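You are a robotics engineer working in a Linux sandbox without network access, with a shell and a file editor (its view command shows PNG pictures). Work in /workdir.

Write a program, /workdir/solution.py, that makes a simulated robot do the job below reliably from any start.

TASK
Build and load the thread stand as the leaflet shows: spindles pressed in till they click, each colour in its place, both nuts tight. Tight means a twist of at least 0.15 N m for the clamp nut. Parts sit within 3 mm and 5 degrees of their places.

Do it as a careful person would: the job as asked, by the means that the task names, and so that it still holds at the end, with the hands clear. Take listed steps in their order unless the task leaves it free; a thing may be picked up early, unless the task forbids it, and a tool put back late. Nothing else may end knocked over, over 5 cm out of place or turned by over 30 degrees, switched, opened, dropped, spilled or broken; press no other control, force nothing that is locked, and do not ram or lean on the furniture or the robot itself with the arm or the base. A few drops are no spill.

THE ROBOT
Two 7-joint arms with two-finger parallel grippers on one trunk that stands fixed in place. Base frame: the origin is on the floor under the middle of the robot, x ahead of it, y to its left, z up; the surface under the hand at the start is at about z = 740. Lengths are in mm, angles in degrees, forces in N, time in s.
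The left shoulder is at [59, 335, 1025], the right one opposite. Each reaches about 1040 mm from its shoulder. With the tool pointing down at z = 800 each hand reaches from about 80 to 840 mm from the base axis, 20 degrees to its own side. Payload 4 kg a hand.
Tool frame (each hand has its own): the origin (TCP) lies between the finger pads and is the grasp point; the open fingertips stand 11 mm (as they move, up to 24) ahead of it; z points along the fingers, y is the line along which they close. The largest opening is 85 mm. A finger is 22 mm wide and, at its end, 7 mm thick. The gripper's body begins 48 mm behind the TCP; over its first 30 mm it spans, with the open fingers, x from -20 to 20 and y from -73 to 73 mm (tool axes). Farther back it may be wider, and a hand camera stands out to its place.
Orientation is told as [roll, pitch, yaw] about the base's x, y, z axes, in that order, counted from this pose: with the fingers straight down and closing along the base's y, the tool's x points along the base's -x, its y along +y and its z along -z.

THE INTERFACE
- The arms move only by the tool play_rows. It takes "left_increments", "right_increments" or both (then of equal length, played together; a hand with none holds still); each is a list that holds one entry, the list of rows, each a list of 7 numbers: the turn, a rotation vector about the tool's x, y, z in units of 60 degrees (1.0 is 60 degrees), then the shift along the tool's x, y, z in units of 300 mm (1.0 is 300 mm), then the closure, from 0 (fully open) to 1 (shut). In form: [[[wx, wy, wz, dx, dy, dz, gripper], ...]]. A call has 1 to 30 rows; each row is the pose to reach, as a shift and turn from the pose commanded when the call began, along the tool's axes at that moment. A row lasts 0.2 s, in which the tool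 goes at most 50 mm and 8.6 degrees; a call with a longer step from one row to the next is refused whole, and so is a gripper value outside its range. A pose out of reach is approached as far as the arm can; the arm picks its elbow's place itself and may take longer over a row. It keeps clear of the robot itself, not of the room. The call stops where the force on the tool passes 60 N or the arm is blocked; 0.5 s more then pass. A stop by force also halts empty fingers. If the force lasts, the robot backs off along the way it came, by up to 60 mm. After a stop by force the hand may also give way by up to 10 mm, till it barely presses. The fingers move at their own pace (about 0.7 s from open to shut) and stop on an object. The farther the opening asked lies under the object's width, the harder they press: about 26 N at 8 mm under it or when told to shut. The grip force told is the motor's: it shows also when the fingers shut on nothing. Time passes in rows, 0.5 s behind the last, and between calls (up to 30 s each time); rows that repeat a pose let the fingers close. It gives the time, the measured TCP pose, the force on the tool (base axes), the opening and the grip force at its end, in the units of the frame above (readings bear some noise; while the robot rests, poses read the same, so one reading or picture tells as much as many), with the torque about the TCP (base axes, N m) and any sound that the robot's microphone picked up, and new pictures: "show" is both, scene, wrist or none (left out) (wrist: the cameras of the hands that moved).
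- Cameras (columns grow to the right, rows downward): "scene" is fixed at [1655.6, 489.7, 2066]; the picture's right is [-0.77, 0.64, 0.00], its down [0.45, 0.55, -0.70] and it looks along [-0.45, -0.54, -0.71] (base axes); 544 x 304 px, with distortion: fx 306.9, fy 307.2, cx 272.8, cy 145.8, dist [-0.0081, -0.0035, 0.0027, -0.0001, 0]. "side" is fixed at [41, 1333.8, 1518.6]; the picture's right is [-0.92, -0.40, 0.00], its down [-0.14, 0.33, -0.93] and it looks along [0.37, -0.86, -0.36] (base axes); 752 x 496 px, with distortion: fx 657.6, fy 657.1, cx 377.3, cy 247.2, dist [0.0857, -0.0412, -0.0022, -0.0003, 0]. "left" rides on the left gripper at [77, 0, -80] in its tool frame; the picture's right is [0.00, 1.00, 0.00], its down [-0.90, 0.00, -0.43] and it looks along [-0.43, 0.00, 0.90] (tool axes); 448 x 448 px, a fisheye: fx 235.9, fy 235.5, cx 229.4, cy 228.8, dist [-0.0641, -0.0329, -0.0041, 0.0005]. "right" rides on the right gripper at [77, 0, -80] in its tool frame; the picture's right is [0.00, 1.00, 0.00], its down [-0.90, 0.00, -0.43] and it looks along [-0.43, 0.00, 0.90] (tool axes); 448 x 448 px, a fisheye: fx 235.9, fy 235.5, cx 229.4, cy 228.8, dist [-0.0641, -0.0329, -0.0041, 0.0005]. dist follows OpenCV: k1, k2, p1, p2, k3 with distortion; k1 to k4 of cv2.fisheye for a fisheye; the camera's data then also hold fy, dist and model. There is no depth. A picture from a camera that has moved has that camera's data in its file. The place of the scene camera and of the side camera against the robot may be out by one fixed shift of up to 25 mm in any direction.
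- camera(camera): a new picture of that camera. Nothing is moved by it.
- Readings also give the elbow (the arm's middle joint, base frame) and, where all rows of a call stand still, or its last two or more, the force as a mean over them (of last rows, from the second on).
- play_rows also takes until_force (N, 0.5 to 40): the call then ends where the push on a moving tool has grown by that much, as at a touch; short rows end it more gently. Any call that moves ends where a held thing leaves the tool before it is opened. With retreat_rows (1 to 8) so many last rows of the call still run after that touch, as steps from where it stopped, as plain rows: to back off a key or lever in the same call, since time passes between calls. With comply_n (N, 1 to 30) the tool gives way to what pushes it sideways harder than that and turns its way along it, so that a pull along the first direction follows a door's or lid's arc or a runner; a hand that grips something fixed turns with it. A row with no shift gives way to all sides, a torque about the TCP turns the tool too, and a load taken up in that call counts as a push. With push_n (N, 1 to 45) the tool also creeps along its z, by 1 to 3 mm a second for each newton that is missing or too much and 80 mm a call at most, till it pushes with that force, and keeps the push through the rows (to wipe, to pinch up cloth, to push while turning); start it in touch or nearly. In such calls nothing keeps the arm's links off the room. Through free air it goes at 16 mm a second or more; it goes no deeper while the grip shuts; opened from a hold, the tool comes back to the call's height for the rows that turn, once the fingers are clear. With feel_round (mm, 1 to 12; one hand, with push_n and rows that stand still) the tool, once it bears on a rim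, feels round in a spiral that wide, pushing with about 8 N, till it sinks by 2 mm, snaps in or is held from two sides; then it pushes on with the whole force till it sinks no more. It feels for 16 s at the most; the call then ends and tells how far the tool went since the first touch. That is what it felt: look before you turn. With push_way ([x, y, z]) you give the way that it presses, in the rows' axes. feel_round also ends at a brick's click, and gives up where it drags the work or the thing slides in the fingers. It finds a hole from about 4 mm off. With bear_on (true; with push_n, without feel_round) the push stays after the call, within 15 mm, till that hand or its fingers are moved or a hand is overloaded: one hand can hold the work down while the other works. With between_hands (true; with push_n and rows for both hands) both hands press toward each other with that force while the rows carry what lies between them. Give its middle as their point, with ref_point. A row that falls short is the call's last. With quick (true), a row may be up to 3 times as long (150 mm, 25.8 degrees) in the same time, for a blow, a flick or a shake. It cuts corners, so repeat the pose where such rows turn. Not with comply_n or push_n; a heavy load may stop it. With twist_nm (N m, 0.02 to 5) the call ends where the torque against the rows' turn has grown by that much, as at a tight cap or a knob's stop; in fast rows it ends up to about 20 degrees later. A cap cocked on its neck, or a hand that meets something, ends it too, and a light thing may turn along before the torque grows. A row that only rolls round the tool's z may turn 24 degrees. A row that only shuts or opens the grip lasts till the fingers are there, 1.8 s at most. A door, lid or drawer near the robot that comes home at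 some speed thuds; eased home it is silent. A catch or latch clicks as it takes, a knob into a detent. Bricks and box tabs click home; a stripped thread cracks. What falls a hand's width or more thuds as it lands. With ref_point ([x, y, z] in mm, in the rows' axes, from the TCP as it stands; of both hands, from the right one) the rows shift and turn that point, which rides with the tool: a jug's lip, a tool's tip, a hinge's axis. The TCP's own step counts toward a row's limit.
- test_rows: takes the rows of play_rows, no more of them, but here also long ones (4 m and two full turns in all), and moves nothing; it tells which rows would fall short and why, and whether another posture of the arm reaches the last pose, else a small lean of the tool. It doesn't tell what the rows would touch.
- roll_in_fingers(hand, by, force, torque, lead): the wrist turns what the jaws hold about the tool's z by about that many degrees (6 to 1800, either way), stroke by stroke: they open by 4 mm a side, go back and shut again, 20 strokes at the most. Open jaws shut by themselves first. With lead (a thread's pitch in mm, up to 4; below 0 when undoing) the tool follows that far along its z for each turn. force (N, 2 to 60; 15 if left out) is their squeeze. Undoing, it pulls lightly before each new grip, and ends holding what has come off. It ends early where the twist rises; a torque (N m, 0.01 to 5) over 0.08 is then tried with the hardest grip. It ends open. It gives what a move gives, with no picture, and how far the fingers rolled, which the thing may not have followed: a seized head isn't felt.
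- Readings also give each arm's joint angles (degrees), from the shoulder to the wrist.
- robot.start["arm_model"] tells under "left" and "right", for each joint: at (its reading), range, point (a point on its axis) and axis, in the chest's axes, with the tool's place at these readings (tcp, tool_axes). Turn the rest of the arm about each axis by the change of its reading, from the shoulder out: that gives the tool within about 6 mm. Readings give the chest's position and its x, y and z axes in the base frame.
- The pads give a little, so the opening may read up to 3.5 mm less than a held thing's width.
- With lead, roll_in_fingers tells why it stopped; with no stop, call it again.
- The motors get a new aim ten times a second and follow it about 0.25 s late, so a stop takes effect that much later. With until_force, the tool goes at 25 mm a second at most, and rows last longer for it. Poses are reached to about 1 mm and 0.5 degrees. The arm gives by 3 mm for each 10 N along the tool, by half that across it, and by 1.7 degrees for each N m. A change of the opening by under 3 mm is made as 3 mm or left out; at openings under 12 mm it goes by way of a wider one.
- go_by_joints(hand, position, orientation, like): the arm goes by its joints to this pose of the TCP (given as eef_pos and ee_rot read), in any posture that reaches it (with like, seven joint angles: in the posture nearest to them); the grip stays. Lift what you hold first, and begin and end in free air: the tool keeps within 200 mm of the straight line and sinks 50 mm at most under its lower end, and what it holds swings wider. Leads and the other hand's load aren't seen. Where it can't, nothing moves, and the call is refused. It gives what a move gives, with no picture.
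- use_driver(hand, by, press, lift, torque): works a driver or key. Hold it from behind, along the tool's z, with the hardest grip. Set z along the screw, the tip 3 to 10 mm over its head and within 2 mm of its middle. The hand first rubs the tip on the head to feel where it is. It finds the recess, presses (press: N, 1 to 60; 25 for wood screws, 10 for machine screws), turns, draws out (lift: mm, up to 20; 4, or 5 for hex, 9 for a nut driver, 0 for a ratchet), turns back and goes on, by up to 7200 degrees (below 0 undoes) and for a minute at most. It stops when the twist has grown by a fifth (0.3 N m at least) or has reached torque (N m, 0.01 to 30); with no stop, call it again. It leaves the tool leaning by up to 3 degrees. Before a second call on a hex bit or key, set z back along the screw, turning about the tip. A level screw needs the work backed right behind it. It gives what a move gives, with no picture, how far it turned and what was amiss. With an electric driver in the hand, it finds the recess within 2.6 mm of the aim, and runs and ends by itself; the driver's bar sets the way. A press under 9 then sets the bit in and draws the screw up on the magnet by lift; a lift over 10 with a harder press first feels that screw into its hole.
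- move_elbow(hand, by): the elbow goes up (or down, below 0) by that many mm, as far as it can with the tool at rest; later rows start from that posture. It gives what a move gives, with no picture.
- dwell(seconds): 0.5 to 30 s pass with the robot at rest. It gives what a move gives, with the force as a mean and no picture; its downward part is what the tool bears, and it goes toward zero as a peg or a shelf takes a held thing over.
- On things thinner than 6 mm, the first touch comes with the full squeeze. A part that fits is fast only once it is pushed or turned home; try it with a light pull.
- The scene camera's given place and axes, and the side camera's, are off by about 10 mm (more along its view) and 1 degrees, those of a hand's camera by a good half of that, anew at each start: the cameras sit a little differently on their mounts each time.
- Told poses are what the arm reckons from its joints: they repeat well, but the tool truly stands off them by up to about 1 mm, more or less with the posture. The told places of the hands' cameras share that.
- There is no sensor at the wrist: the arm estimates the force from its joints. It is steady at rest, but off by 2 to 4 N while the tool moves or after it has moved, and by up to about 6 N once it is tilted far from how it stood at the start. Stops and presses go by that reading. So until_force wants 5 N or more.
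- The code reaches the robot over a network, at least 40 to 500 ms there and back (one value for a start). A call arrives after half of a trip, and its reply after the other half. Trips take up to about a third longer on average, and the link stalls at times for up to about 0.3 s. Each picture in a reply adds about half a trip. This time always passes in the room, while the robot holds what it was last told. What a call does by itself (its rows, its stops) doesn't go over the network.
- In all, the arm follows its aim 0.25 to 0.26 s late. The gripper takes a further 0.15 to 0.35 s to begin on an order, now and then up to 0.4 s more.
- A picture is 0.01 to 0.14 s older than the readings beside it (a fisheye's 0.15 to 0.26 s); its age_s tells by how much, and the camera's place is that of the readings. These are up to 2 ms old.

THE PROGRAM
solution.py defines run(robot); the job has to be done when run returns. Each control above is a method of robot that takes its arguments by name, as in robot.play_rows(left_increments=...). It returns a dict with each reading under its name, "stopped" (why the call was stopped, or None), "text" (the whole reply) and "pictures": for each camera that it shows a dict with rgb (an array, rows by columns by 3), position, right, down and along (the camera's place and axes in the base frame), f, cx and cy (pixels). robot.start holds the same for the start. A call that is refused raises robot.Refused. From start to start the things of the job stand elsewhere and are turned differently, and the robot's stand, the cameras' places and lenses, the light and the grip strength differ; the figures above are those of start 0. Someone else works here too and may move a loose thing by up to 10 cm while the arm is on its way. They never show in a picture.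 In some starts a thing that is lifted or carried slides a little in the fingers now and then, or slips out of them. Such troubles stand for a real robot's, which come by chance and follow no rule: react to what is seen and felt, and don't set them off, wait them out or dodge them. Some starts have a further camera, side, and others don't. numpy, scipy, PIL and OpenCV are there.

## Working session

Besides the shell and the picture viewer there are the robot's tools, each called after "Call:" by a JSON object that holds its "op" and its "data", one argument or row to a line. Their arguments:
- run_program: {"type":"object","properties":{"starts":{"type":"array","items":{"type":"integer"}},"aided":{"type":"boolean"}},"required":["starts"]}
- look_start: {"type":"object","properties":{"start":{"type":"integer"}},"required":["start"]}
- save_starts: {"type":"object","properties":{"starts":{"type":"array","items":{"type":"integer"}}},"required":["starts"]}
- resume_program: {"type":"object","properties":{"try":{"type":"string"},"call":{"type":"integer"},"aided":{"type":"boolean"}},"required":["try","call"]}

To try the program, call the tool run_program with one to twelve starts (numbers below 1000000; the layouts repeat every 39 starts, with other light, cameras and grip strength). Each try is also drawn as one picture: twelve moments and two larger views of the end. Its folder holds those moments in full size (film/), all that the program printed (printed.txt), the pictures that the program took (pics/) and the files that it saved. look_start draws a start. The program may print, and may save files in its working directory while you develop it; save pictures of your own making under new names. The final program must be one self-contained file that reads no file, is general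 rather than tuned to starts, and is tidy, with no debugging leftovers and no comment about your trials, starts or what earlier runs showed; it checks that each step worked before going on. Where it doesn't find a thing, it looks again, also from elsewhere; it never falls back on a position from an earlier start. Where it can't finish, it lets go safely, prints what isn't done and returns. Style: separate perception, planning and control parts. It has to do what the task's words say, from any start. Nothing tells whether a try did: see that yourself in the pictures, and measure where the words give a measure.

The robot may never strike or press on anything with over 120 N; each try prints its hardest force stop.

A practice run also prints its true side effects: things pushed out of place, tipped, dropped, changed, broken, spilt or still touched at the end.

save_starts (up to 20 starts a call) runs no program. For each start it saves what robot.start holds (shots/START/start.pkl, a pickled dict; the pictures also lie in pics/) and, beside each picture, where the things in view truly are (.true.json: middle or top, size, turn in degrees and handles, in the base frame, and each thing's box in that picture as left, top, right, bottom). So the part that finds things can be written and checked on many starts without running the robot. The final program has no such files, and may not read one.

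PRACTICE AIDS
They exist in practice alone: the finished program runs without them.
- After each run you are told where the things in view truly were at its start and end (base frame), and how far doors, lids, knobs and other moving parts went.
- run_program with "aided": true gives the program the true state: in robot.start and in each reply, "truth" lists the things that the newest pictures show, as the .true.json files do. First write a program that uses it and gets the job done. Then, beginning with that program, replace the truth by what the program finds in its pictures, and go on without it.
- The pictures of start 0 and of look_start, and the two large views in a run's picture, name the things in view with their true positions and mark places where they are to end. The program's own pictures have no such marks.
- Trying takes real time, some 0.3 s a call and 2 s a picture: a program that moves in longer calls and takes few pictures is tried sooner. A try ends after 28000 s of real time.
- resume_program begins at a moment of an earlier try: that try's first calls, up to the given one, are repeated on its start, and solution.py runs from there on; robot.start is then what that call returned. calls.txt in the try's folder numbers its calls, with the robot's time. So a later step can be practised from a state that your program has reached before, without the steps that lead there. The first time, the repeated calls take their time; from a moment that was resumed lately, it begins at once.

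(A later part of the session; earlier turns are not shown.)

Call:
{"op": "run_program", "data": {
  "starts": [48,52,56,43,68,59,62,58,72,73,75,45],
  "aided": true
}}

```text
start 48: the program ran to its end; ended at 5806 s after 2248 calls; force stops 0; side effects: none; picture: runs/016_start48/film.png
truly, at the start (base frame, mm): red mini cone middle [444.0, 455.0, 786.0], turned 26.0 degrees; yellow mini cone middle [377.0, 343.0, 786.0], turned -26.0 degrees; blue mini cone middle [636.0, 243.0, 786.0], turned -94.0 degrees; green mini cone middle [515.0, 456.0, 786.0], turned -168.0 degrees; white mini cone middle [377.0, 271.0, 786.0], turned 147.0 degrees; purple mini cone middle [577.0, 312.0, 786.0], turned -128.0 degrees; square post middle [620.0, -195.0, 836.0], turned -90.0 degrees; square post middle [620.0, -275.0, 836.0], turned -90.0 degrees; thread guide bar middle [402.0, 35.0, 766.0], turned -90.0 degrees; spare bobbin middle [528.0, 247.0, 758.0], turned 79.0 degrees; cone spindle middle [646.0, -136.0, 764.0], turned -178.0 degrees; cone spindle middle [698.0, -197.0, 764.0], turned -123.0 degrees; cone spindle middle [661.0, -352.0, 764.0], turned 136.0 degrees; cone spindle middle [671.0, -57.0, 764.0], turned -68.0 degrees; cone spindle middle [464.0, -329.0, 771.0], turned 150.0 degrees; cone spindle middle [393.0, -286.0, 764.0], turned -95.0 degrees
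truly, at the end (base frame, mm): red mini cone middle [595.0, 107.0, 808.0], turned -14.0 degrees; yellow mini cone middle [594.0, 36.0, 808.0], turned 163.0 degrees; blue mini cone middle [595.0, -37.0, 808.0], turned -175.0 degrees; green mini cone middle [516.0, 107.0, 808.0], turned 12.0 degrees; white mini cone middle [516.0, 35.0, 808.0], turned -13.0 degrees; purple mini cone middle [515.0, -36.0, 808.0], turned 107.0 degrees; square post middle [503.0, 361.0, 759.0], turned -23.0 degrees; square post middle [555.0, 163.0, 840.0], turned 90.0 degrees; thread guide bar middle [402.0, 35.0, 766.0], turned -90.0 degrees; spare bobbin middle [498.0, -93.0, 770.0], turned 56.0 degrees; cone spindle middle [595.0, 35.0, 789.0], turned 120.0 degrees; cone spindle middle [595.0, -37.0, 789.0], turned 118.0 degrees; cone spindle middle [515.0, 107.0, 789.0], turned 82.0 degrees; cone spindle middle [515.0, -37.0, 789.0], turned -179.0 degrees; cone spindle middle [595.0, 107.0, 789.0], turned 76.0 degrees; cone spindle middle [515.0, 35.0, 789.0], turned -178.0 degrees
576 Setback with the red cone: the left hand did not get there: stopped in row 5 (left hand): the held thing left the tool; the commanded pose is now the 
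578 Setback with the red cone: the left hand did not get there: stopped in row 2 (left hand): the held thing left the tool; the commanded pose is now the 
806 Setback with the left post: it has slid in the fingers
896 Setback with the left post: it does not go home
948 Setback with the right post: there is no way to grip it as it was seen
992 Setback with the right post: there is no way to grip it as it was seen
1031 Setback with the right post: there is no way to grip it as it was seen
1083 Setback with the right post: there is no way to grip it as it was seen
1593 Setback with the right post: there is no way to grip it as it was seen
2091 Setback with the right post: there is no way to grip it as it was seen
2572 Setback with the right post: there is no way to grip it as it was seen
3078 Setback with the right post: there is no way to grip it as it was seen
3550 Setback with the right post: there is no way to grip it as it was seen
4014 Setback with the right post: there is no way to grip it as it was seen
4388 Setback with the right post: there is no way to grip it as it was seen
4858 Setback with the right post: there is no way to grip it as it was seen
5328 Setback with the right post: there is no way to grip it as it was seen
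5798 Setback with the right post: there is no way to grip it as it was seen
5798 Stopped: no way has been found to fit the right post. Not done: the right post, the guide bar, the left nut, the right nut.

start 52: the program ran to its end; ended at 4461 s after 1908 calls; force stops 0; side effects: none; picture: runs/016_start52/film.png
truly, at the start (base frame, mm): red mini cone middle [471.0, 358.0, 786.0], turned -13.0 degrees; yellow mini cone middle [490.0, 283.0, 786.0], turned 18.0 degrees; blue mini cone middle [620.0, 365.0, 786.0], turned 38.0 degrees; green mini cone middle [433.0, 432.0, 786.0], turned -125.0 degrees; white mini cone middle [432.0, 510.0, 786.0], turned 121.0 degrees; purple mini cone middle [360.0, 394.0, 786.0], turned -134.0 degrees; square post middle [620.0, -145.0, 836.0], turned -90.0 degrees; square post middle [620.0, -225.0, 836.0], turned -90.0 degrees; thread guide bar middle [402.0, 85.0, 766.0], turned -90.0 degrees; spare bobbin middle [511.0, 525.0, 751.0], turned 134.0 degrees; cone spindle middle [698.0, -116.0, 764.0], turned -149.0 degrees; cone spindle middle [676.0, -259.0, 764.0], turned 147.0 degrees; cone spindle middle [447.0, -195.0, 771.0], turned 34.0 degrees; cone spindle middle [572.0, -151.0, 771.0], turned -132.0 degrees; cone spindle middle [686.0, 31.0, 764.0], turned -161.0 degrees; cone spindle middle [365.0, -187.0, 764.0], turned -132.0 degrees
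truly, at the end (base frame, mm): red mini cone middle [595.0, 158.0, 808.0], turned 15.0 degrees; yellow mini cone middle [595.0, 85.0, 808.0], turned 75.0 degrees; blue mini cone middle [594.0, 13.0, 808.0], turned 86.0 degrees; green mini cone middle [516.0, 157.0, 808.0], turned 125.0 degrees; white mini cone middle [516.0, 86.0, 808.0], turned -78.0 degrees; purple mini cone middle [515.0, 12.0, 808.0], turned 86.0 degrees; square post middle [555.0, -43.0, 840.0], turned -90.0 degrees; square post middle [543.0, 226.0, 795.0], turned 118.0 degrees; thread guide bar middle [663.0, 146.0, 800.0], turned 118.0 degrees; spare bobbin middle [498.0, -43.0, 770.0], turned 126.0 degrees; cone spindle middle [595.0, 13.0, 789.0], turned 91.0 degrees; cone spindle middle [515.0, 13.0, 789.0], turned 171.0 degrees; cone spindle middle [515.0, 85.0, 789.0], turned 83.0 degrees; cone spindle middle [595.0, 85.0, 789.0], turned 50.0 degrees; cone spindle middle [515.0, 157.0, 789.0], turned 89.0 degrees; cone spindle middle [595.0, 157.0, 789.0], turned 150.0 degrees
263 Setback with spindle 2: the right hand did not get there: stopped in row 6 (right hand): the held thing left the tool; the commanded pose is now the m
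546 Setback with spindle 6: the right arm finds no way there
557 Setback with spindle 6: the right arm finds no way there
565 Setback with spindle 6: the right arm finds no way there
584 Setback with spindle 6: the right arm finds no way there
598 Setback with spindle 6: the right arm finds no way there
608 Setback with spindle 6: the right arm finds no way there
619 Setback with spindle 6: the right arm finds no way there
646 Setback with spindle 6: the right arm finds no way there
654 Setback with spindle 6: the right arm finds no way there
1482 Setback with the left nut: it does not get tight
1590 Setback with the left nut: it does not get tight
1879 Setback with the left nut: it is not where it was seen
2215 Setback with the left nut: the fingers did not get hold of it
2474 Setback with the left nut: it is not where it was seen
2847 Setback with the left nut: it does not get tight
3152 Setback with the left nut: it is not where it was seen
3290 Setback with the left nut: the fingers did not get hold of it
3573 Setback with the left nut: it is not where it was seen
3806 Setback with the left nut: there is no way to grip it as it was seen
4099 Setback with the left nut: there is no way to grip it as it was seen
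4451 Setback with the left nut: it lies otherwise than it seemed
4451 Stopped: no way has been found to fit the left nut. Not done: the left nut, the right nut.

start 56: the program ran to its end; ended at 1378 s after 429 calls; force stops 0; side effects: none; picture: runs/016_start56/film.png
truly, at the start (base frame, mm): red mini cone middle [544.0, 235.0, 786.0], turned 127.0 degrees; yellow mini cone middle [570.0, 135.0, 786.0], turned -90.0 degrees; blue mini cone middle [401.0, 124.0, 786.0], turned 99.0 degrees; green mini cone middle [557.0, 361.0, 786.0], turned -151.0 degrees; white mini cone middle [640.0, 285.0, 786.0], turned 106.0 degrees; purple mini cone middle [424.0, 210.0, 786.0], turned 93.0 degrees; square post middle [620.0, -295.0, 836.0], turned -90.0 degrees; square post middle [620.0, -375.0, 836.0], turned -90.0 degrees; thread guide bar middle [402.0, -65.0, 766.0], turned -90.0 degrees; spare bobbin middle [324.0, 219.0, 750.0], turned -96.0 degrees; cone spindle middle [688.0, -112.0, 764.0], turned 102.0 degrees; cone spindle middle [343.0, -323.0, 759.0], turned 96.0 degrees; cone spindle middle [682.0, -271.0, 764.0], turned -46.0 degrees; cone spindle middle [564.0, -275.0, 772.0], turned -117.0 degrees; cone spindle middle [678.0, -380.0, 764.0], turned 15.0 degrees; cone spindle middle [400.0, -439.0, 764.0], turned -64.0 degrees
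truly, at the end (base frame, mm): red mini cone middle [596.0, 7.0, 808.0], turned 7.0 degrees; yellow mini cone middle [595.0, -65.0, 808.0], turned 100.0 degrees; blue mini cone middle [596.0, -138.0, 808.0], turned -1.0 degrees; green mini cone middle [515.0, 7.0, 808.0], turned -151.0 degrees; white mini cone middle [516.0, -65.0, 808.0], turned 136.0 degrees; purple mini cone middle [515.0, -138.0, 808.0], turned -138.0 degrees; square post middle [555.0, 63.0, 840.0], turned 89.0 degrees; square post middle [555.0, -193.0, 840.0], turned -91.0 degrees; thread guide bar middle [555.0, -65.0, 910.0], turned -90.0 degrees; spare bobbin middle [498.0, -193.0, 770.0], turned -167.0 degrees; cone spindle middle [515.0, -65.0, 789.0], turned 71.0 degrees; cone spindle middle [595.0, -65.0, 789.0], turned 70.0 degrees; cone spindle middle [515.0, -137.0, 789.0], turned 167.0 degrees; cone spindle middle [595.0, 7.0, 789.0], turned 110.0 degrees; cone spindle middle [515.0, 7.0, 789.0], turned 68.0 degrees; cone spindle middle [595.0, -137.0, 789.0], turned 80.0 degrees

start 43: the program ran to its end; ended at 2096 s after 750 calls; force stops 0; side effects: none; picture: runs/016_start43/film.png
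truly, at the start (base frame, mm): red mini cone middle [428.0, 325.0, 786.0], turned -14.0 degrees; yellow mini cone middle [591.0, 221.0, 786.0], turned 148.0 degrees; blue mini cone middle [647.0, 324.0, 786.0], turned 161.0 degrees; green mini cone middle [451.0, 414.0, 786.0], turned -50.0 degrees; white mini cone middle [490.0, 251.0, 786.0], turned 55.0 degrees; purple mini cone middle [538.0, 361.0, 786.0], turned 69.0 degrees; square post middle [670.0, -195.0, 836.0], turned -90.0 degrees; square post middle [670.0, -275.0, 836.0], turned -90.0 degrees; thread guide bar middle [452.0, 35.0, 766.0], turned -90.0 degrees; spare bobbin middle [668.0, 263.0, 758.0], turned -105.0 degrees; cone spindle middle [734.0, -306.0, 764.0], turned 124.0 degrees; cone spindle middle [708.0, -143.0, 764.0], turned -18.0 degrees; cone spindle middle [570.0, -388.0, 758.0], turned 177.0 degrees; cone spindle middle [649.0, -382.0, 764.0], turned 98.0 degrees; cone spindle middle [716.0, -70.0, 764.0], turned -126.0 degrees; cone spindle middle [718.0, -236.0, 764.0], turned 137.0 degrees
truly, at the end (base frame, mm): red mini cone middle [643.0, 93.0, 808.0], turned -172.0 degrees; yellow mini cone middle [641.0, 21.0, 808.0], turned 138.0 degrees; blue mini cone middle [639.0, -51.0, 808.0], turned 149.0 degrees; green mini cone middle [563.0, 96.0, 808.0], turned 98.0 degrees; white mini cone middle [560.0, 24.0, 808.0], turned -24.0 degrees; purple mini cone middle [558.0, -47.0, 808.0], turned -82.0 degrees; square post middle [605.0, 151.0, 840.0], turned -3.0 degrees; square post middle [596.0, -105.0, 841.0], turned -91.0 degrees; thread guide bar middle [600.0, 22.0, 910.0], turned 89.0 degrees; spare bobbin middle [539.0, -103.0, 770.0], turned -92.0 degrees;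 cone spindle middle [640.0, 22.0, 789.0], turned 89.0 degrees; cone spindle middle [561.0, 24.0, 789.0], turned 109.0 degrees; cone spindle middle [563.0, 96.0, 789.0], turned 79.0 degrees; cone spindle middle [638.0, -50.0, 789.0], turned 39.0 degrees; cone spindle middle [643.0, 93.0, 789.0], turned 88.0 degrees; cone spindle middle [558.0, -48.0, 789.0], turned 71.0 degrees
951 Setback with the right post: the right hand did not get there: stopped in row 6 (right hand): the held thing left the tool; the commanded pose is now 
1658 Setback with the right nut: it does not get tight
1661 Setback with the right nut: the right hand did not get there: stopped in row 4 (right hand): the held thing left the tool; the commanded pose is now t
2080 Stopped: the right nut is not to be found. Not done: the right nut.

start 68: the program ran to its end; ended at 1764 s after 573 calls; force stops 0; side effects: none; picture: runs/016_start68/film.png
truly, at the start (base frame, mm): red mini cone middle [617.0, 357.0, 786.0], turned 139.0 degrees; yellow mini cone middle [393.0, 342.0, 786.0], turned 119.0 degrees; blue mini cone middle [461.0, 353.0, 786.0], turned 168.0 degrees; green mini cone middle [457.0, 489.0, 786.0], turned -11.0 degrees; white mini cone middle [645.0, 499.0, 786.0], turned 93.0 degrees; purple mini cone middle [507.0, 417.0, 786.0], turned 100.0 degrees; square post middle [670.0, -145.0, 836.0], turned -90.0 degrees; square post middle [670.0, -225.0, 836.0], turned -90.0 degrees; thread guide bar middle [452.0, 85.0, 766.0], turned -90.0 degrees; spare bobbin middle [415.0, 409.0, 758.0], turned 165.0 degrees; cone spindle middle [398.0, -261.0, 764.0], turned 156.0 degrees; cone spindle middle [495.0, -180.0, 771.0], turned 31.0 degrees; cone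 spindle middle [761.0, -189.0, 764.0], turned 81.0 degrees; cone spindle middle [517.0, -330.0, 764.0], turned -78.0 degrees; cone spindle middle [708.0, -180.0, 764.0], turned -179.0 degrees; cone spindle middle [758.0, -124.0, 764.0], turned 167.0 degrees
truly, at the end (base frame, mm): red mini cone middle [645.0, 157.0, 808.0], turned 79.0 degrees; yellow mini cone middle [645.0, 85.0, 808.0], turned -71.0 degrees; blue mini cone middle [645.0, 13.0, 808.0], turned 78.0 degrees; green mini cone middle [565.0, 156.0, 808.0], turned 79.0 degrees; white mini cone middle [565.0, 85.0, 808.0], turned 34.0 degrees; purple mini cone middle [566.0, 12.0, 808.0], turned -20.0 degrees; square post middle [605.0, 213.0, 840.0], turned -1.0 degrees; square post middle [605.0, -43.0, 841.0], turned 179.0 degrees; thread guide bar middle [606.0, 85.0, 910.0], turned 90.0 degrees; spare bobbin middle [547.0, -44.0, 770.0], turned 162.0 degrees; cone spindle middle [645.0, 157.0, 789.0], turned 139.0 degrees; cone spindle middle [645.0, 85.0, 789.0], turned 97.0 degrees; cone spindle middle [565.0, 157.0, 789.0], turned 90.0 degrees; cone spindle middle [565.0, 85.0, 789.0], turned -140.0 degrees; cone spindle middle [565.0, 13.0, 789.0], turned 52.0 degrees; cone spindle middle [645.0, 13.0, 789.0], turned 89.0 degrees
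623 Setback with spindle 6: the right hand did not get there: stopped in row 13 (right hand): the held thing left the tool; the commanded pose is now the 
1102 Setback with the right post: the right hand did not get there: stopped in row 13 (right hand): the held thing left the tool; the commanded pose is now
1520 Setback with the right nut: it is not where it was seen

start 59: the program ran to its end; ended at 2279 s after 795 calls; force stops 0; side effects: none; picture: runs/016_start59/film.png
truly, at the start (base frame, mm): red mini cone middle [463.0, 444.0, 786.0], turned 25.0 degrees; yellow mini cone middle [641.0, 223.0, 786.0], turned 157.0 degrees; blue mini cone middle [377.0, 357.0, 786.0], turned 23.0 degrees; green mini cone middle [573.0, 521.0, 759.0], turned 5.0 degrees; white mini cone middle [641.0, 378.0, 786.0], turned -116.0 degrees; purple mini cone middle [568.0, 292.0, 786.0], turned 37.0 degrees; square post middle [620.0, -195.0, 836.0], turned -90.0 degrees; square post middle [620.0, -275.0, 836.0], turned -90.0 degrees; thread guide bar middle [402.0, 35.0, 766.0], turned -90.0 degrees; spare bobbin middle [389.0, 237.0, 758.0], turned -134.0 degrees; cone spindle middle [475.0, -165.0, 784.0], turned -90.0 degrees; cone spindle middle [418.0, -291.0, 764.0], turned -119.0 degrees; cone spindle middle [587.0, -150.0, 764.0], turned 5.0 degrees; cone spindle middle [567.0, -297.0, 771.0], turned -133.0 degrees; cone spindle middle [678.0, -208.0, 764.0], turned 3.0 degrees; cone spindle middle [692.0, -328.0, 764.0], turned 31.0 degrees
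truly, at the end (base frame, mm): red mini cone middle [591.0, 77.0, 808.0], turned -38.0 degrees; yellow mini cone middle [589.0, 6.0, 808.0], turned -46.0 degrees; blue mini cone middle [586.0, -65.0, 808.0], turned -147.0 degrees; green mini cone middle [511.0, 79.0, 808.0], turned -36.0 degrees; white mini cone middle [509.0, 8.0, 808.0], turned -128.0 degrees; purple mini cone middle [506.0, -64.0, 808.0], turned 174.0 degrees; square post middle [553.0, 135.0, 840.0], turned -3.0 degrees; square post middle [544.0, -121.0, 840.0], turned -92.0 degrees; thread guide bar middle [549.0, 8.0, 910.0], turned -92.0 degrees; spare bobbin middle [486.0, -119.0, 770.0], turned 167.0 degrees; cone spindle middle [591.0, 78.0, 789.0], turned -93.0 degrees; cone spindle middle [586.0, -66.0, 789.0], turned -144.0 degrees; cone spindle middle [508.0, 8.0, 789.0], turned 79.0 degrees; cone spindle middle [588.0, 6.0, 789.0], turned 64.0 degrees; cone spindle middle [506.0, -64.0, 789.0], turned 36.0 degrees; cone spindle middle [511.0, 80.0, 789.0], turned 82.0 degrees
1822 Setback with the right nut: it does not get tight
1824 Setback with the right nut: the right hand did not get there: stopped in row 4 (right hand): the held thing left the tool; the commanded pose is now t
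2266 Stopped: the right nut is not to be found. Not done: the right nut.

start 62: the program ran to its end; ended at 5902 s after 2010 calls; force stops 0; side effects: none; picture: runs/016_start62/film.png
truly, at the start (base frame, mm): red mini cone middle [460.0, 245.0, 786.0], turned 34.0 degrees; yellow mini cone middle [709.0, 273.0, 786.0], turned 5.0 degrees; blue mini cone middle [633.0, 173.0, 786.0], turned -29.0 degrees; green mini cone middle [470.0, 102.0, 786.0], turned 117.0 degrees; white mini cone middle [571.0, 364.0, 759.0], turned 2.0 degrees; purple mini cone middle [708.0, 69.0, 786.0], turned -79.0 degrees; square post middle [720.0, -345.0, 836.0], turned -90.0 degrees; square post middle [720.0, -425.0, 836.0], turned -90.0 degrees; thread guide bar middle [502.0, -115.0, 766.0], turned -90.0 degrees; spare bobbin middle [507.0, 163.0, 758.0], turned 54.0 degrees; cone spindle middle [775.0, -350.0, 764.0], turned 67.0 degrees; cone spindle middle [492.0, -472.0, 764.0], turned 3.0 degrees; cone spindle middle [439.0, -371.0, 758.0], turned 57.0 degrees; cone spindle middle [590.0, -525.0, 764.0], turned -100.0 degrees; cone spindle middle [513.0, -522.0, 764.0], turned 78.0 degrees; cone spindle middle [773.0, -509.0, 764.0], turned -5.0 degrees
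truly, at the end (base frame, mm): red mini cone middle [696.0, -43.0, 808.0], turned 4.0 degrees; yellow mini cone middle [695.0, -115.0, 808.0], turned -16.0 degrees; blue mini cone middle [696.0, -187.0, 808.0], turned 51.0 degrees; green mini cone middle [616.0, -42.0, 808.0], turned 136.0 degrees; white mini cone middle [616.0, -115.0, 808.0], turned -70.0 degrees; purple mini cone middle [615.0, -187.0, 808.0], turned -109.0 degrees; square post middle [655.0, 13.0, 840.0], turned 0.0 degrees; square post middle [655.0, -242.0, 840.0], turned 89.0 degrees; thread guide bar middle [656.0, -114.0, 910.0], turned -90.0 degrees; spare bobbin middle [598.0, -243.0, 770.0], turned 46.0 degrees; cone spindle middle [615.0, -187.0, 789.0], turned -100.0 degrees; cone spindle middle [615.0, -43.0, 789.0], turned -151.0 degrees; cone spindle middle [695.0, -43.0, 789.0], turned 124.0 degrees; cone spindle middle [695.0, -115.0, 789.0], turned 70.0 degrees; cone spindle middle [615.0, -115.0, 789.0], turned -140.0 degrees; cone spindle middle [695.0, -187.0, 789.0], turned 13.0 degrees
250 Setback with spindle 1: it does not go home
344 Setback with spindle 2: the robot refused a move: it found no way there; nothing moved
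1348 Setback with the right post: there is no way to grip it as it was seen
1390 Setback with the right post: there is no way to grip it as it was seen
1432 Setback with the right post: there is no way to grip it as it was seen
2034 Setback with the right post: there is no way to grip it as it was seen
2588 Setback with the right post: there is no way to grip it as it was seen
3142 Setback with the right post: there is no way to grip it as it was seen
3684 Setback with the right post: there is no way to grip it as it was seen
4234 Setback with the right post: there is no way to grip it as it was seen
4763 Setback with the right post: there is no way to grip it as it was seen

start 58: the program ran to its end; ended at 1525 s after 504 calls; force stops 0; side effects: none; picture: runs/016_start58/film.png
truly, at the start (base frame, mm): red mini cone middle [426.0, 221.0, 786.0], turned 11.0 degrees; yellow mini cone middle [593.0, 138.0, 786.0], turned 81.0 degrees; blue mini cone middle [593.0, 286.0, 786.0], turned 37.0 degrees; green mini cone middle [480.0, 377.0, 759.0], turned 176.0 degrees; white mini cone middle [481.0, 82.0, 786.0], turned 12.0 degrees; purple mini cone middle [353.0, 380.0, 759.0], turned -3.0 degrees; square post middle [570.0, -345.0, 836.0], turned -90.0 degrees; square post middle [570.0, -425.0, 836.0], turned -90.0 degrees; thread guide bar middle [352.0, -115.0, 766.0], turned -90.0 degrees; spare bobbin middle [319.0, 210.0, 758.0], turned 115.0 degrees; cone spindle middle [363.0, -467.0, 764.0], turned -168.0 degrees; cone spindle middle [657.0, -454.0, 764.0], turned 59.0 degrees; cone spindle middle [654.0, -358.0, 764.0], turned 108.0 degrees; cone spindle middle [560.0, -525.0, 764.0], turned -81.0 degrees; cone spindle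 middle [629.0, -289.0, 764.0], turned 133.0 degrees; cone spindle middle [313.0, -361.0, 764.0], turned -125.0 degrees
truly, at the end (base frame, mm): red mini cone middle [545.0, -42.0, 808.0], turned -139.0 degrees; yellow mini cone middle [546.0, -115.0, 808.0], turned -72.0 degrees; blue mini cone middle [546.0, -188.0, 808.0], turned -119.0 degrees; green mini cone middle [466.0, -43.0, 808.0], turned -175.0 degrees; white mini cone middle [466.0, -115.0, 808.0], turned 92.0 degrees; purple mini cone middle [465.0, -186.0, 808.0], turned -151.0 degrees; square post middle [505.0, -243.0, 840.0], turned -92.0 degrees; square post middle [505.0, 13.0, 840.0], turned -92.0 degrees; thread guide bar middle [506.0, -115.0, 910.0], turned -90.0 degrees; spare bobbin middle [447.0, -243.0, 770.0], turned 174.0 degrees; cone spindle middle [465.0, -43.0, 789.0], turned -23.0 degrees; cone spindle middle [465.0, -187.0, 789.0], turned 21.0 degrees; cone spindle middle [545.0, -187.0, 789.0], turned -13.0 degrees; cone spindle middle [545.0, -43.0, 789.0], turned 71.0 degrees; cone spindle middle [545.0, -115.0, 789.0], turned 7.0 degrees; cone spindle middle [465.0, -115.0, 789.0], turned -9.0 degrees
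544 Setback with spindle 6: the right hand did not get there: stopped in row 11 (right hand): the held thing left the tool; the commanded pose is now the 
777 Setback with the blue cone: the left hand did not get there: stopped in row 7 (left hand): the held thing left the tool; the commanded pose is now the

start 72: the program did not end by itself; ended at 387 s after 204 calls; force stops 0; side effects: none; picture: runs/016_start72/film.png
truly, at the start (base frame, mm): red mini cone middle [550.0, 384.0, 786.0], turned 83.0 degrees; yellow mini cone middle [490.0, 204.0, 786.0], turned -146.0 degrees; blue mini cone middle [678.0, 164.0, 786.0], turned -92.0 degrees; green mini cone middle [650.0, 284.0, 786.0], turned -29.0 degrees; white mini cone middle [647.0, 471.0, 759.0], turned 178.0 degrees; purple mini cone middle [456.0, 284.0, 786.0], turned 1.0 degrees; square post middle [670.0, -245.0, 836.0], turned -90.0 degrees; square post middle [670.0, -325.0, 836.0], turned -90.0 degrees; thread guide bar middle [452.0, -15.0, 766.0], turned -90.0 degrees; spare bobbin middle [510.0, 280.0, 758.0], turned 67.0 degrees; cone spindle middle [712.0, -191.0, 764.0], turned -169.0 degrees; cone spindle middle [446.0, -403.0, 764.0], turned -62.0 degrees; cone spindle middle [485.0, -239.0, 770.0], turned 96.0 degrees; cone spindle middle [631.0, -241.0, 764.0], turned 175.0 degrees; cone spindle middle [734.0, -258.0, 764.0], turned 21.0 degrees; cone spindle middle [737.0, -348.0, 764.0], turned 16.0 degrees
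truly, at the end (base frame, mm): red mini cone middle [550.0, 384.0, 786.0], turned 83.0 degrees; yellow mini cone middle [490.0, 204.0, 786.0], turned -146.0 degrees; blue mini cone middle [678.0, 164.0, 786.0], turned -92.0 degrees; green mini cone middle [650.0, 284.0, 786.0], turned -29.0 degrees; white mini cone middle [647.0, 471.0, 759.0], turned 178.0 degrees; purple mini cone middle [456.0, 284.0, 786.0], turned 1.0 degrees; square post middle [670.0, -245.0, 836.0], turned -90.0 degrees; square post middle [670.0, -325.0, 836.0], turned -90.0 degrees; thread guide bar middle [452.0, -15.0, 766.0], turned -90.0 degrees; spare bobbin middle [510.0, 280.0, 758.0], turned 67.0 degrees; cone spindle middle [712.0, -191.0, 764.0], turned -169.0 degrees; cone spindle middle [446.0, -403.0, 764.0], turned -62.0 degrees; cone spindle middle [485.0, -239.0, 770.0], turned 96.0 degrees; cone spindle middle [631.0, -241.0, 764.0], turned 175.0 degrees; cone spindle middle [734.0, -258.0, 764.0], turned 21.0 degrees; cone spindle middle [737.0, -348.0, 764.0], turned 16.0 degrees

start 73: the program ran to its end; ended at 1694 s after 535 calls; force stops 0; side effects: none; picture: runs/016_start73/film.png
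truly, at the start (base frame, mm): red mini cone middle [372.0, 167.0, 786.0], turned -166.0 degrees; yellow mini cone middle [639.0, 360.0, 786.0], turned -147.0 degrees; blue mini cone middle [624.0, 132.0, 786.0], turned 144.0 degrees; green mini cone middle [362.0, 279.0, 786.0], turned -27.0 degrees; white mini cone middle [625.0, 285.0, 786.0], turned -73.0 degrees; purple mini cone middle [479.0, 139.0, 786.0], turned -69.0 degrees; square post middle [620.0, -295.0, 836.0], turned -90.0 degrees; square post middle [620.0, -375.0, 836.0], turned -90.0 degrees; thread guide bar middle [402.0, -65.0, 766.0], turned -90.0 degrees; spare bobbin middle [497.0, 345.0, 758.0], turned 91.0 degrees; cone spindle middle [704.0, -208.0, 764.0], turned -170.0 degrees; cone spindle middle [660.0, -324.0, 764.0], turned 179.0 degrees; cone spindle middle [355.0, -285.0, 764.0], turned -173.0 degrees; cone spindle middle [508.0, -470.0, 764.0], turned -108.0 degrees; cone spindle middle [696.0, -393.0, 764.0], turned 43.0 degrees; cone spindle middle [449.0, -323.0, 772.0], turned 46.0 degrees
truly, at the end (base frame, mm): red mini cone middle [594.0, 7.0, 808.0], turned -6.0 degrees; yellow mini cone middle [595.0, -65.0, 808.0], turned -7.0 degrees; blue mini cone middle [594.0, -137.0, 808.0], turned -116.0 degrees; green mini cone middle [515.0, 6.0, 808.0], turned 107.0 degrees; white mini cone middle [515.0, -66.0, 808.0], turned -92.0 degrees; purple mini cone middle [515.0, -137.0, 808.0], turned 140.0 degrees; square post middle [555.0, 63.0, 840.0], turned 179.0 degrees; square post middle [555.0, -193.0, 840.0], turned -91.0 degrees; thread guide bar middle [556.0, -64.0, 910.0], turned -90.0 degrees; spare bobbin middle [497.0, -193.0, 770.0], turned 152.0 degrees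; cone spindle middle [515.0, -65.0, 789.0], turned -19.0 degrees; cone spindle middle [515.0, -137.0, 789.0], turned 162.0 degrees; cone spindle middle [595.0, -65.0, 789.0], turned 70.0 degrees; cone spindle middle [595.0, -137.0, 789.0], turned 51.0 degrees; cone spindle middle [515.0, 7.0, 789.0], turned 39.0 degrees; cone spindle middle [595.0, 7.0, 789.0], turned 79.0 degrees
365 Setback with spindle 3: the right hand did not get there: stopped in row 27 (right hand): the held thing left the tool; the commanded pose is now the 
890 Setback with the yellow cone: the left hand did not get there: stopped in row 5 (left hand): the held thing left the tool; the commanded pose is now t

start 75: the program ran to its end; ended at 1397 s after 388 calls; force stops 0; side effects: none; picture: runs/016_start75/film.png
truly, at the start (base frame, mm): red mini cone middle [552.0, 214.0, 786.0], turned 5.0 degrees; yellow mini cone middle [633.0, 312.0, 786.0], turned -118.0 degrees; blue mini cone middle [413.0, 211.0, 786.0], turned 171.0 degrees; green mini cone middle [547.0, 82.0, 786.0], turned 0.0 degrees; white mini cone middle [558.0, 309.0, 786.0], turned -107.0 degrees; purple mini cone middle [472.0, 309.0, 786.0], turned 27.0 degrees; square post middle [670.0, -345.0, 836.0], turned -90.0 degrees; square post middle [670.0, -425.0, 836.0], turned -90.0 degrees; thread guide bar middle [452.0, -115.0, 766.0], turned -90.0 degrees; spare bobbin middle [456.0, 158.0, 758.0], turned 99.0 degrees; cone spindle middle [426.0, -428.0, 764.0], turned -65.0 degrees; cone spindle middle [719.0, -348.0, 764.0], turned 141.0 degrees; cone spindle middle [719.0, -444.0, 764.0], turned 129.0 degrees; cone spindle middle [631.0, -396.0, 777.0], turned -15.0 degrees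; cone spindle middle [745.0, -184.0, 764.0], turned 37.0 degrees; cone spindle middle [729.0, -272.0, 764.0], turned -133.0 degrees
truly, at the end (base frame, mm): red mini cone middle [646.0, -42.0, 808.0], turned -35.0 degrees; yellow mini cone middle [646.0, -115.0, 808.0], turned -68.0 degrees; blue mini cone middle [645.0, -186.0, 808.0], turned -169.0 degrees; green mini cone middle [565.0, -42.0, 808.0], turned -30.0 degrees; white mini cone middle [565.0, -116.0, 808.0], turned -37.0 degrees; purple mini cone middle [565.0, -187.0, 808.0], turned -142.0 degrees; square post middle [605.0, 13.0, 840.0], turned 89.0 degrees; square post middle [605.0, -243.0, 840.0], turned -90.0 degrees; thread guide bar middle [606.0, -114.0, 910.0], turned -90.0 degrees; spare bobbin middle [547.0, -243.0, 770.0], turned 98.0 degrees; cone spindle middle [645.0, -187.0, 789.0], turned -125.0 degrees; cone spindle middle [565.0, -187.0, 789.0], turned -130.0 degrees; cone spindle middle [565.0, -115.0, 789.0], turned 100.0 degrees; cone spindle middle [645.0, -43.0, 789.0], turned -24.0 degrees; cone spindle middle [565.0, -43.0, 789.0], turned -138.0 degrees; cone spindle middle [645.0, -115.0, 789.0], turned 81.0 degrees

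start 45: the program ran to its end; ended at 5095 s after 2175 calls; force stops 0; side effects: none; picture: runs/016_start45/film.png
truly, at the start (base frame, mm): red mini cone middle [476.0, 468.0, 759.0], turned 4.0 degrees; yellow mini cone middle [428.0, 235.0, 786.0], turned 54.0 degrees; blue mini cone middle [556.0, 254.0, 786.0], turned 178.0 degrees; green mini cone middle [306.0, 304.0, 786.0], turned 144.0 degrees; white mini cone middle [569.0, 405.0, 786.0], turned 40.0 degrees; purple mini cone middle [365.0, 474.0, 759.0], turned 12.0 degrees; square post middle [570.0, -245.0, 836.0], turned -90.0 degrees; square post middle [570.0, -325.0, 836.0], turned -90.0 degrees; thread guide bar middle [352.0, -15.0, 766.0], turned -90.0 degrees; spare bobbin middle [378.0, 174.0, 758.0], turned -65.0 degrees; cone spindle middle [351.0, -367.0, 764.0], turned 99.0 degrees; cone spindle middle [413.0, -374.0, 770.0], turned 103.0 degrees; cone spindle middle [473.0, -426.0, 764.0], turned 61.0 degrees; cone spindle middle [350.0, -217.0, 764.0], turned 68.0 degrees; cone spindle middle [639.0, -95.0, 764.0], turned 29.0 degrees; cone spindle middle [595.0, -395.0, 764.0], turned -161.0 degrees
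truly, at the end (base frame, mm): red mini cone middle [545.0, 57.0, 808.0], turned -120.0 degrees; yellow mini cone middle [545.0, -15.0, 808.0], turned -116.0 degrees; blue mini cone middle [544.0, -87.0, 808.0], turned 119.0 degrees; green mini cone middle [465.0, 56.0, 808.0], turned 29.0 degrees; white mini cone middle [466.0, -15.0, 808.0], turned -25.0 degrees; purple mini cone middle [465.0, -86.0, 808.0], turned -76.0 degrees; square post middle [592.0, -279.0, 790.0], turned 81.0 degrees; square post middle [343.0, -206.0, 786.0], turned -158.0 degrees; thread guide bar middle [448.0, -305.0, 811.0], turned -17.0 degrees; spare bobbin middle [447.0, -143.0, 770.0], turned 24.0 degrees; cone spindle middle [465.0, -15.0, 789.0], turned -171.0 degrees; cone spindle middle [545.0, -15.0, 789.0], turned -169.0 degrees; cone spindle middle [465.0, 57.0, 789.0], turned 98.0 degrees; cone spindle middle [545.0, -87.0, 789.0], turned -167.0 degrees; cone spindle middle [545.0, 57.0, 789.0], turned 79.0 degrees; cone spindle middle [465.0, -87.0, 789.0], turned -178.0 degrees
280 Setback with spindle 2: the right hand did not get there: stopped in row 5 (right hand): the held thing left the tool; the commanded pose is now the m
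829 Setback with the white cone: it is not where it was seen
933 Setback with the purple cone: the left hand did not get there: stopped in row 11 (left hand): the held thing left the tool; the commanded pose is now 
937 Setback with the purple cone: it has slipped out of the fingers
1073 Setback with the right post: the right hand did not get there: stopped in row 4 (right hand): the held thing left the tool; the commanded pose is now 
1540 Setback with the left nut: it does not get tight
2007 Setback with the right nut: it does not get tight
2079 Setback with the right nut: it does not go home
2083 Setback with the right nut: the right hand did not get there: stopped in row 13 (right hand): the held thing left the tool; the commanded pose is now 
2364 Setback with the right nut: it is not where it was seen
2612 Setback with the right nut: it is not where it was seen
2903 Setback with the right nut: it is not where it was seen
3181 Setback with the right nut: it is not where it was seen
3442 Setback with the right nut: it is not where it was seen
3716 Setback with the right nut: it is not where it was seen
4201 Setback with the right nut: it is not where it was seen
4485 Setback with the right nut: it is not where it was seen
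4815 Setback with the right nut: it is not where it was seen
5086 Setback with the right nut: it is not where it was seen
5086 Stopped: no way has been found to fit the right nut. Not done: the right nut.
```

```bash
cd /workdir; for s in 48 52 56 43 68 59 62 58 72 73 75 45; do echo $s $(tail -1 runs/016_start$s/log.txt | cut -c1-100); done; for s in 43 59 45 52; do echo == $s; grep -E "> roll|height|not get tight" runs/016_start$s/log.txt | awk '/roll/{f=1} f' | head -14 | sed "s/{'by'/{/; s/'lead': //; s/'torque': //; s/  */ /g" | cut -c1-260; done
```

```text
48 5806.1 END real 10230
52 4461.1 END real 8167
56 1377.7 END real 3454
43 2096.3 END real 4865
68 1763.5 END real 4081
59 2279.2 END real 4864
62 5901.9 END real 10668
58 1525.2 END real 3664
72 387.1 > play l 6 [731.1,455.1,891.6] [0.0,-0.0,-165.0] F [1.0,0.0,-2.0] gap 85.1
73 1693.7 END real 3896
75 1397.1 END real 3252
45 5094.5 END real 10276
== 43
1154.7 > roll l 0 {: 1800, 0.8, 0.25} [604.8,163.1,947.0] [0.0,0.0,-20.0] F [-1.0,-1.0,0.0] gap 38.7 ['fingers rolled: 760.0', 'strokes: 5']
1215.6 > roll l 0 {: 1800, 0.8, 0.25} [604.1,163.6,945.4] [0.0,-0.0,-20.0] F [-1.0,-1.0,-0.0] gap 38.7 ['fingers rolled: 720.0', 'strokes: 5']
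1284.4 > roll l 0 {: 1800, 0.8, 0.25} [604.9,163.3,943.8] [-0.0,-1.0,46.0] F [-1.0,-1.0,-0.0] gap 38.7 ['fingers rolled: 682.0', 'strokes: 6', 'stopped: the twist at the wrist rose to the torque asked for']
1284.4 height 1.7
1315.1 height 4.7
1315.1 height 4.7
1378.1 > roll r 0 {: 1800, 0.8, 0.25} [603.8,-92.9,947.6] [1.0,0.0,19.0] F [-1.0,-2.0,-0.0] gap 38.1 ['fingers rolled: 900.0', 'strokes: 6']
1451.8 > roll r 0 {: 1800, 0.8, 0.25} [606.5,-93.7,946.9] [0.0,-0.0,29.0] F [-0.0,-0.0,0.0] gap 38.1 ['fingers rolled: 890.0', 'strokes: 6']
1502.1 > roll r 0 {: 1800, 0.8, 0.25} [604.4,-94.0,947.0] [0.0,0.0,-165.0] F [-2.0,-2.0,0.0] gap 38.1 ['fingers rolled: 373.0', 'strokes: 5', 'stopped: the twist at the wrist rose to the torque asked for']
1502.1 height 3.1
1513.8 > roll r 0 {: 1800, 0.8, 0.25} [604.4,-93.9,947.1] [0.0,-0.0,-169.0] F [0.0,-1.0,1.0] gap 38.1 ['fingers rolled: 2.0', 'strokes: 2', 'stopped: the twist at the wrist rose to the torque asked for']
1513.8 height 3.2
1525.6 > roll r 0 {: 1800, 0.8, 0.25} [604.4,-93.8,947.2] [0.0,-0.0,-172.0] F [1.0,-4.0,-0.0] gap 38.1 ['fingers rolled: 1.0', 'strokes: 2', 'stopped: the twist at the wrist rose to the torque asked for']
1525.6 height 3.3
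== 59
1276.7 > roll l 0 {: 1800, 0.8, 0.25} [555.3,163.4,945.4] [0.0,-0.0,-41.0] F [3.0,1.0,1.0] gap 38.4 ['fingers rolled: 780.0', 'strokes: 5']
1338.4 > roll l 0 {: 1800, 0.8, 0.25} [555.0,163.6,944.6] [-1.0,-0.0,-40.0] F [3.0,1.0,2.0] gap 38.0 ['fingers rolled: 720.0', 'strokes: 5']
1405.4 > roll l 0 {: 1800, 0.8, 0.25} [555.0,163.5,943.9] [0.0,0.0,64.0] F [2.0,-0.0,2.0] gap 37.6 ['fingers rolled: 657.0', 'strokes: 6', 'stopped: the twist at the wrist rose to the torque asked for']
1405.4 height 2.8
1472.4 height 6.0
1472.4 height 6.0
1537.0 > roll r 0 {: 1800, 0.8, 0.25} [553.7,-93.2,945.4] [-0.0,-0.0,20.0] F [0.0,0.0,1.0] gap 38.4 ['fingers rolled: 900.0', 'strokes: 6']
1597.9 > roll r 0 {: 1800, 0.8, 0.25} [555.0,-92.7,944.9] [-0.0,-0.0,10.0] F [-0.0,1.0,2.0] gap 38.4 ['fingers rolled: 730.0', 'strokes: 5']
1661.3 > roll r 0 {: 1800, 0.8, 0.25} [554.6,-93.1,944.8] [1.0,1.0,173.0] F [-1.0,0.0,1.0] gap 38.8 ['fingers rolled: 543.0', 'strokes: 6', 'stopped: the twist at the wrist rose to the torque asked for']
1661.3 height 3.2
1674.4 > roll r 0 {: 1800, 0.8, 0.25} [554.5,-93.1,945.0] [1.0,1.0,170.0] F [0.0,0.0,1.0] gap 37.6 ['fingers rolled: 2.0', 'strokes: 2', 'stopped: the twist at the wrist rose to the torque asked for']
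1674.4 height 3.4
1686.4 > roll r 0 {: 1800, 0.8, 0.25} [554.6,-93.1,945.2] [0.0,1.0,167.0] F [-0.0,1.0,0.0] gap 37.6 ['fingers rolled: 1.0', 'strokes: 2', 'stopped: the twist at the wrist rose to the torque asked for']
1686.4 height 3.6
== 45
1293.2 > roll r 0 {: 1800, 0.8, 0.25} [505.3,112.7,947.3] [0.0,-1.0,51.0] F [-0.0,-1.0,-1.0] gap 37.9 ['fingers rolled: 910.0', 'strokes: 6']
1356.0 > roll r 0 {: 1800, 0.8, 0.25} [504.9,112.4,945.9] [0.0,-1.0,50.0] F [-0.0,-1.0,1.0] gap 37.9 ['fingers rolled: 720.0', 'strokes: 5']
1411.3 > roll r 0 {: 1800, 0.8, 0.25} [504.8,112.2,946.6] [-0.0,-1.0,84.0] F [0.0,-0.0,1.0] gap 37.9 ['fingers rolled: 507.0', 'strokes: 5', 'stopped: the twist at the wrist rose to the torque asked for']
1411.3 height 5.6
1433.4 > roll r 0 {: 1800, 0.8, 0.25} [504.7,111.6,947.2] [0.0,1.0,-103.0] F [-0.0,0.0,0.0] gap 37.9 ['fingers rolled: 2.0', 'strokes: 2', 'stopped: the twist at the wrist rose to the torque asked for']
1433.4 height 6.1
1445.6 > roll r 0 {: 1800, 0.8, 0.25} [505.0,111.7,947.4] [-0.0,1.0,-109.0] F [0.0,-0.0,1.0] gap 37.9 ['fingers rolled: 2.0', 'strokes: 2', 'stopped: the twist at the wrist rose to the torque asked for']
1445.6 height 6.3
1458.0 > roll r 0 {: 1800, 0.8, 0.25} [504.8,111.2,947.5] [-0.0,1.0,-114.0] F [-1.0,-0.0,0.0] gap 37.9 ['fingers rolled: 2.0', 'strokes: 2', 'stopped: the twist at the wrist rose to the torque asked for']
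1458.0 height 6.4
1470.1 > roll r 0 {: 1800, 0.8, 0.25} [504.5,111.1,947.6] [-0.0,1.0,-119.0] F [1.0,-0.0,-1.0] gap 37.9 ['fingers rolled: 2.0', 'strokes: 2', 'stopped: the twist at the wrist rose to the torque asked for']
1470.1 height 6.6
1481.9 > roll r 0 {: 1800, 0.8, 0.25} [504.8,110.8,947.7] [-0.0,1.0,-123.0] F [1.0,0.0,2.0] gap 37.9 ['fingers rolled: 2.0', 'strokes: 2', 'stopped: the twist at the wrist rose to the torque asked for']
1481.9 height 6.6
== 52
1279.5 > roll l 0 {: 1800, 0.8, 0.25} [553.6,214.4,945.8] [-0.0,-0.0,-30.0] F [-1.0,2.0,-1.0] gap 38.0 ['fingers rolled: 970.0', 'strokes: 6']
1340.6 > roll l 0 {: 1800, 0.8, 0.25} [553.3,214.3,946.4] [0.0,-1.0,-30.0] F [1.0,0.0,-1.0] gap 38.0 ['fingers rolled: 720.0', 'strokes: 5']
1394.2 > roll l 0 {: 1800, 0.8, 0.25} [553.0,213.2,946.3] [-1.0,0.0,82.0] F [2.0,0.0,-2.0] gap 37.6 ['fingers rolled: 476.0', 'strokes: 5', 'stopped: the twist at the wrist rose to the torque asked for']
1394.2 height 6.4
1407.9 > roll l 0 {: 1800, 0.8, 0.25} [553.2,213.5,946.6] [-1.0,0.0,77.0] F [2.0,0.0,-0.0] gap 38.4 ['fingers rolled: 2.0', 'strokes: 2', 'stopped: the twist at the wrist rose to the torque asked for']
1407.9 height 6.7
1420.1 > roll l 0 {: 1800, 0.8, 0.25} [553.5,213.5,946.9] [-1.0,0.0,73.0] F [2.0,0.0,-0.0] gap 38.0 ['fingers rolled: 2.0', 'strokes: 2', 'stopped: the twist at the wrist rose to the torque asked for']
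1420.1 height 7.0
1431.9 > roll l 0 {: 1800, 0.8, 0.25} [554.0,213.8,947.1] [-1.0,0.0,70.0] F [1.0,-1.0,0.0] gap 38.0 ['fingers rolled: 2.0', 'strokes: 2', 'stopped: the twist at the wrist rose to the torque asked for']
1431.9 height 7.2
1444.8 > roll l 0 {: 1800, 0.8, 0.25} [554.7,213.9,947.5] [-1.0,0.0,66.0] F [4.0,-0.0,-1.0] gap 38.0 ['fingers rolled: 2.0', 'strokes: 2', 'stopped: the twist at the wrist rose to the torque asked for']
1444.8 height 7.6
1457.2 > roll l 0 {: 1800, 0.8, 0.25} [555.3,214.3,947.6] [-1.0,0.0,63.0] F [-0.0,-3.0,-2.0] gap 37.6 ['fingers rolled: 2.0', 'strokes: 2', 'stopped: the twist at the wrist rose to the torque asked for']
1457.2 height 7.7
```

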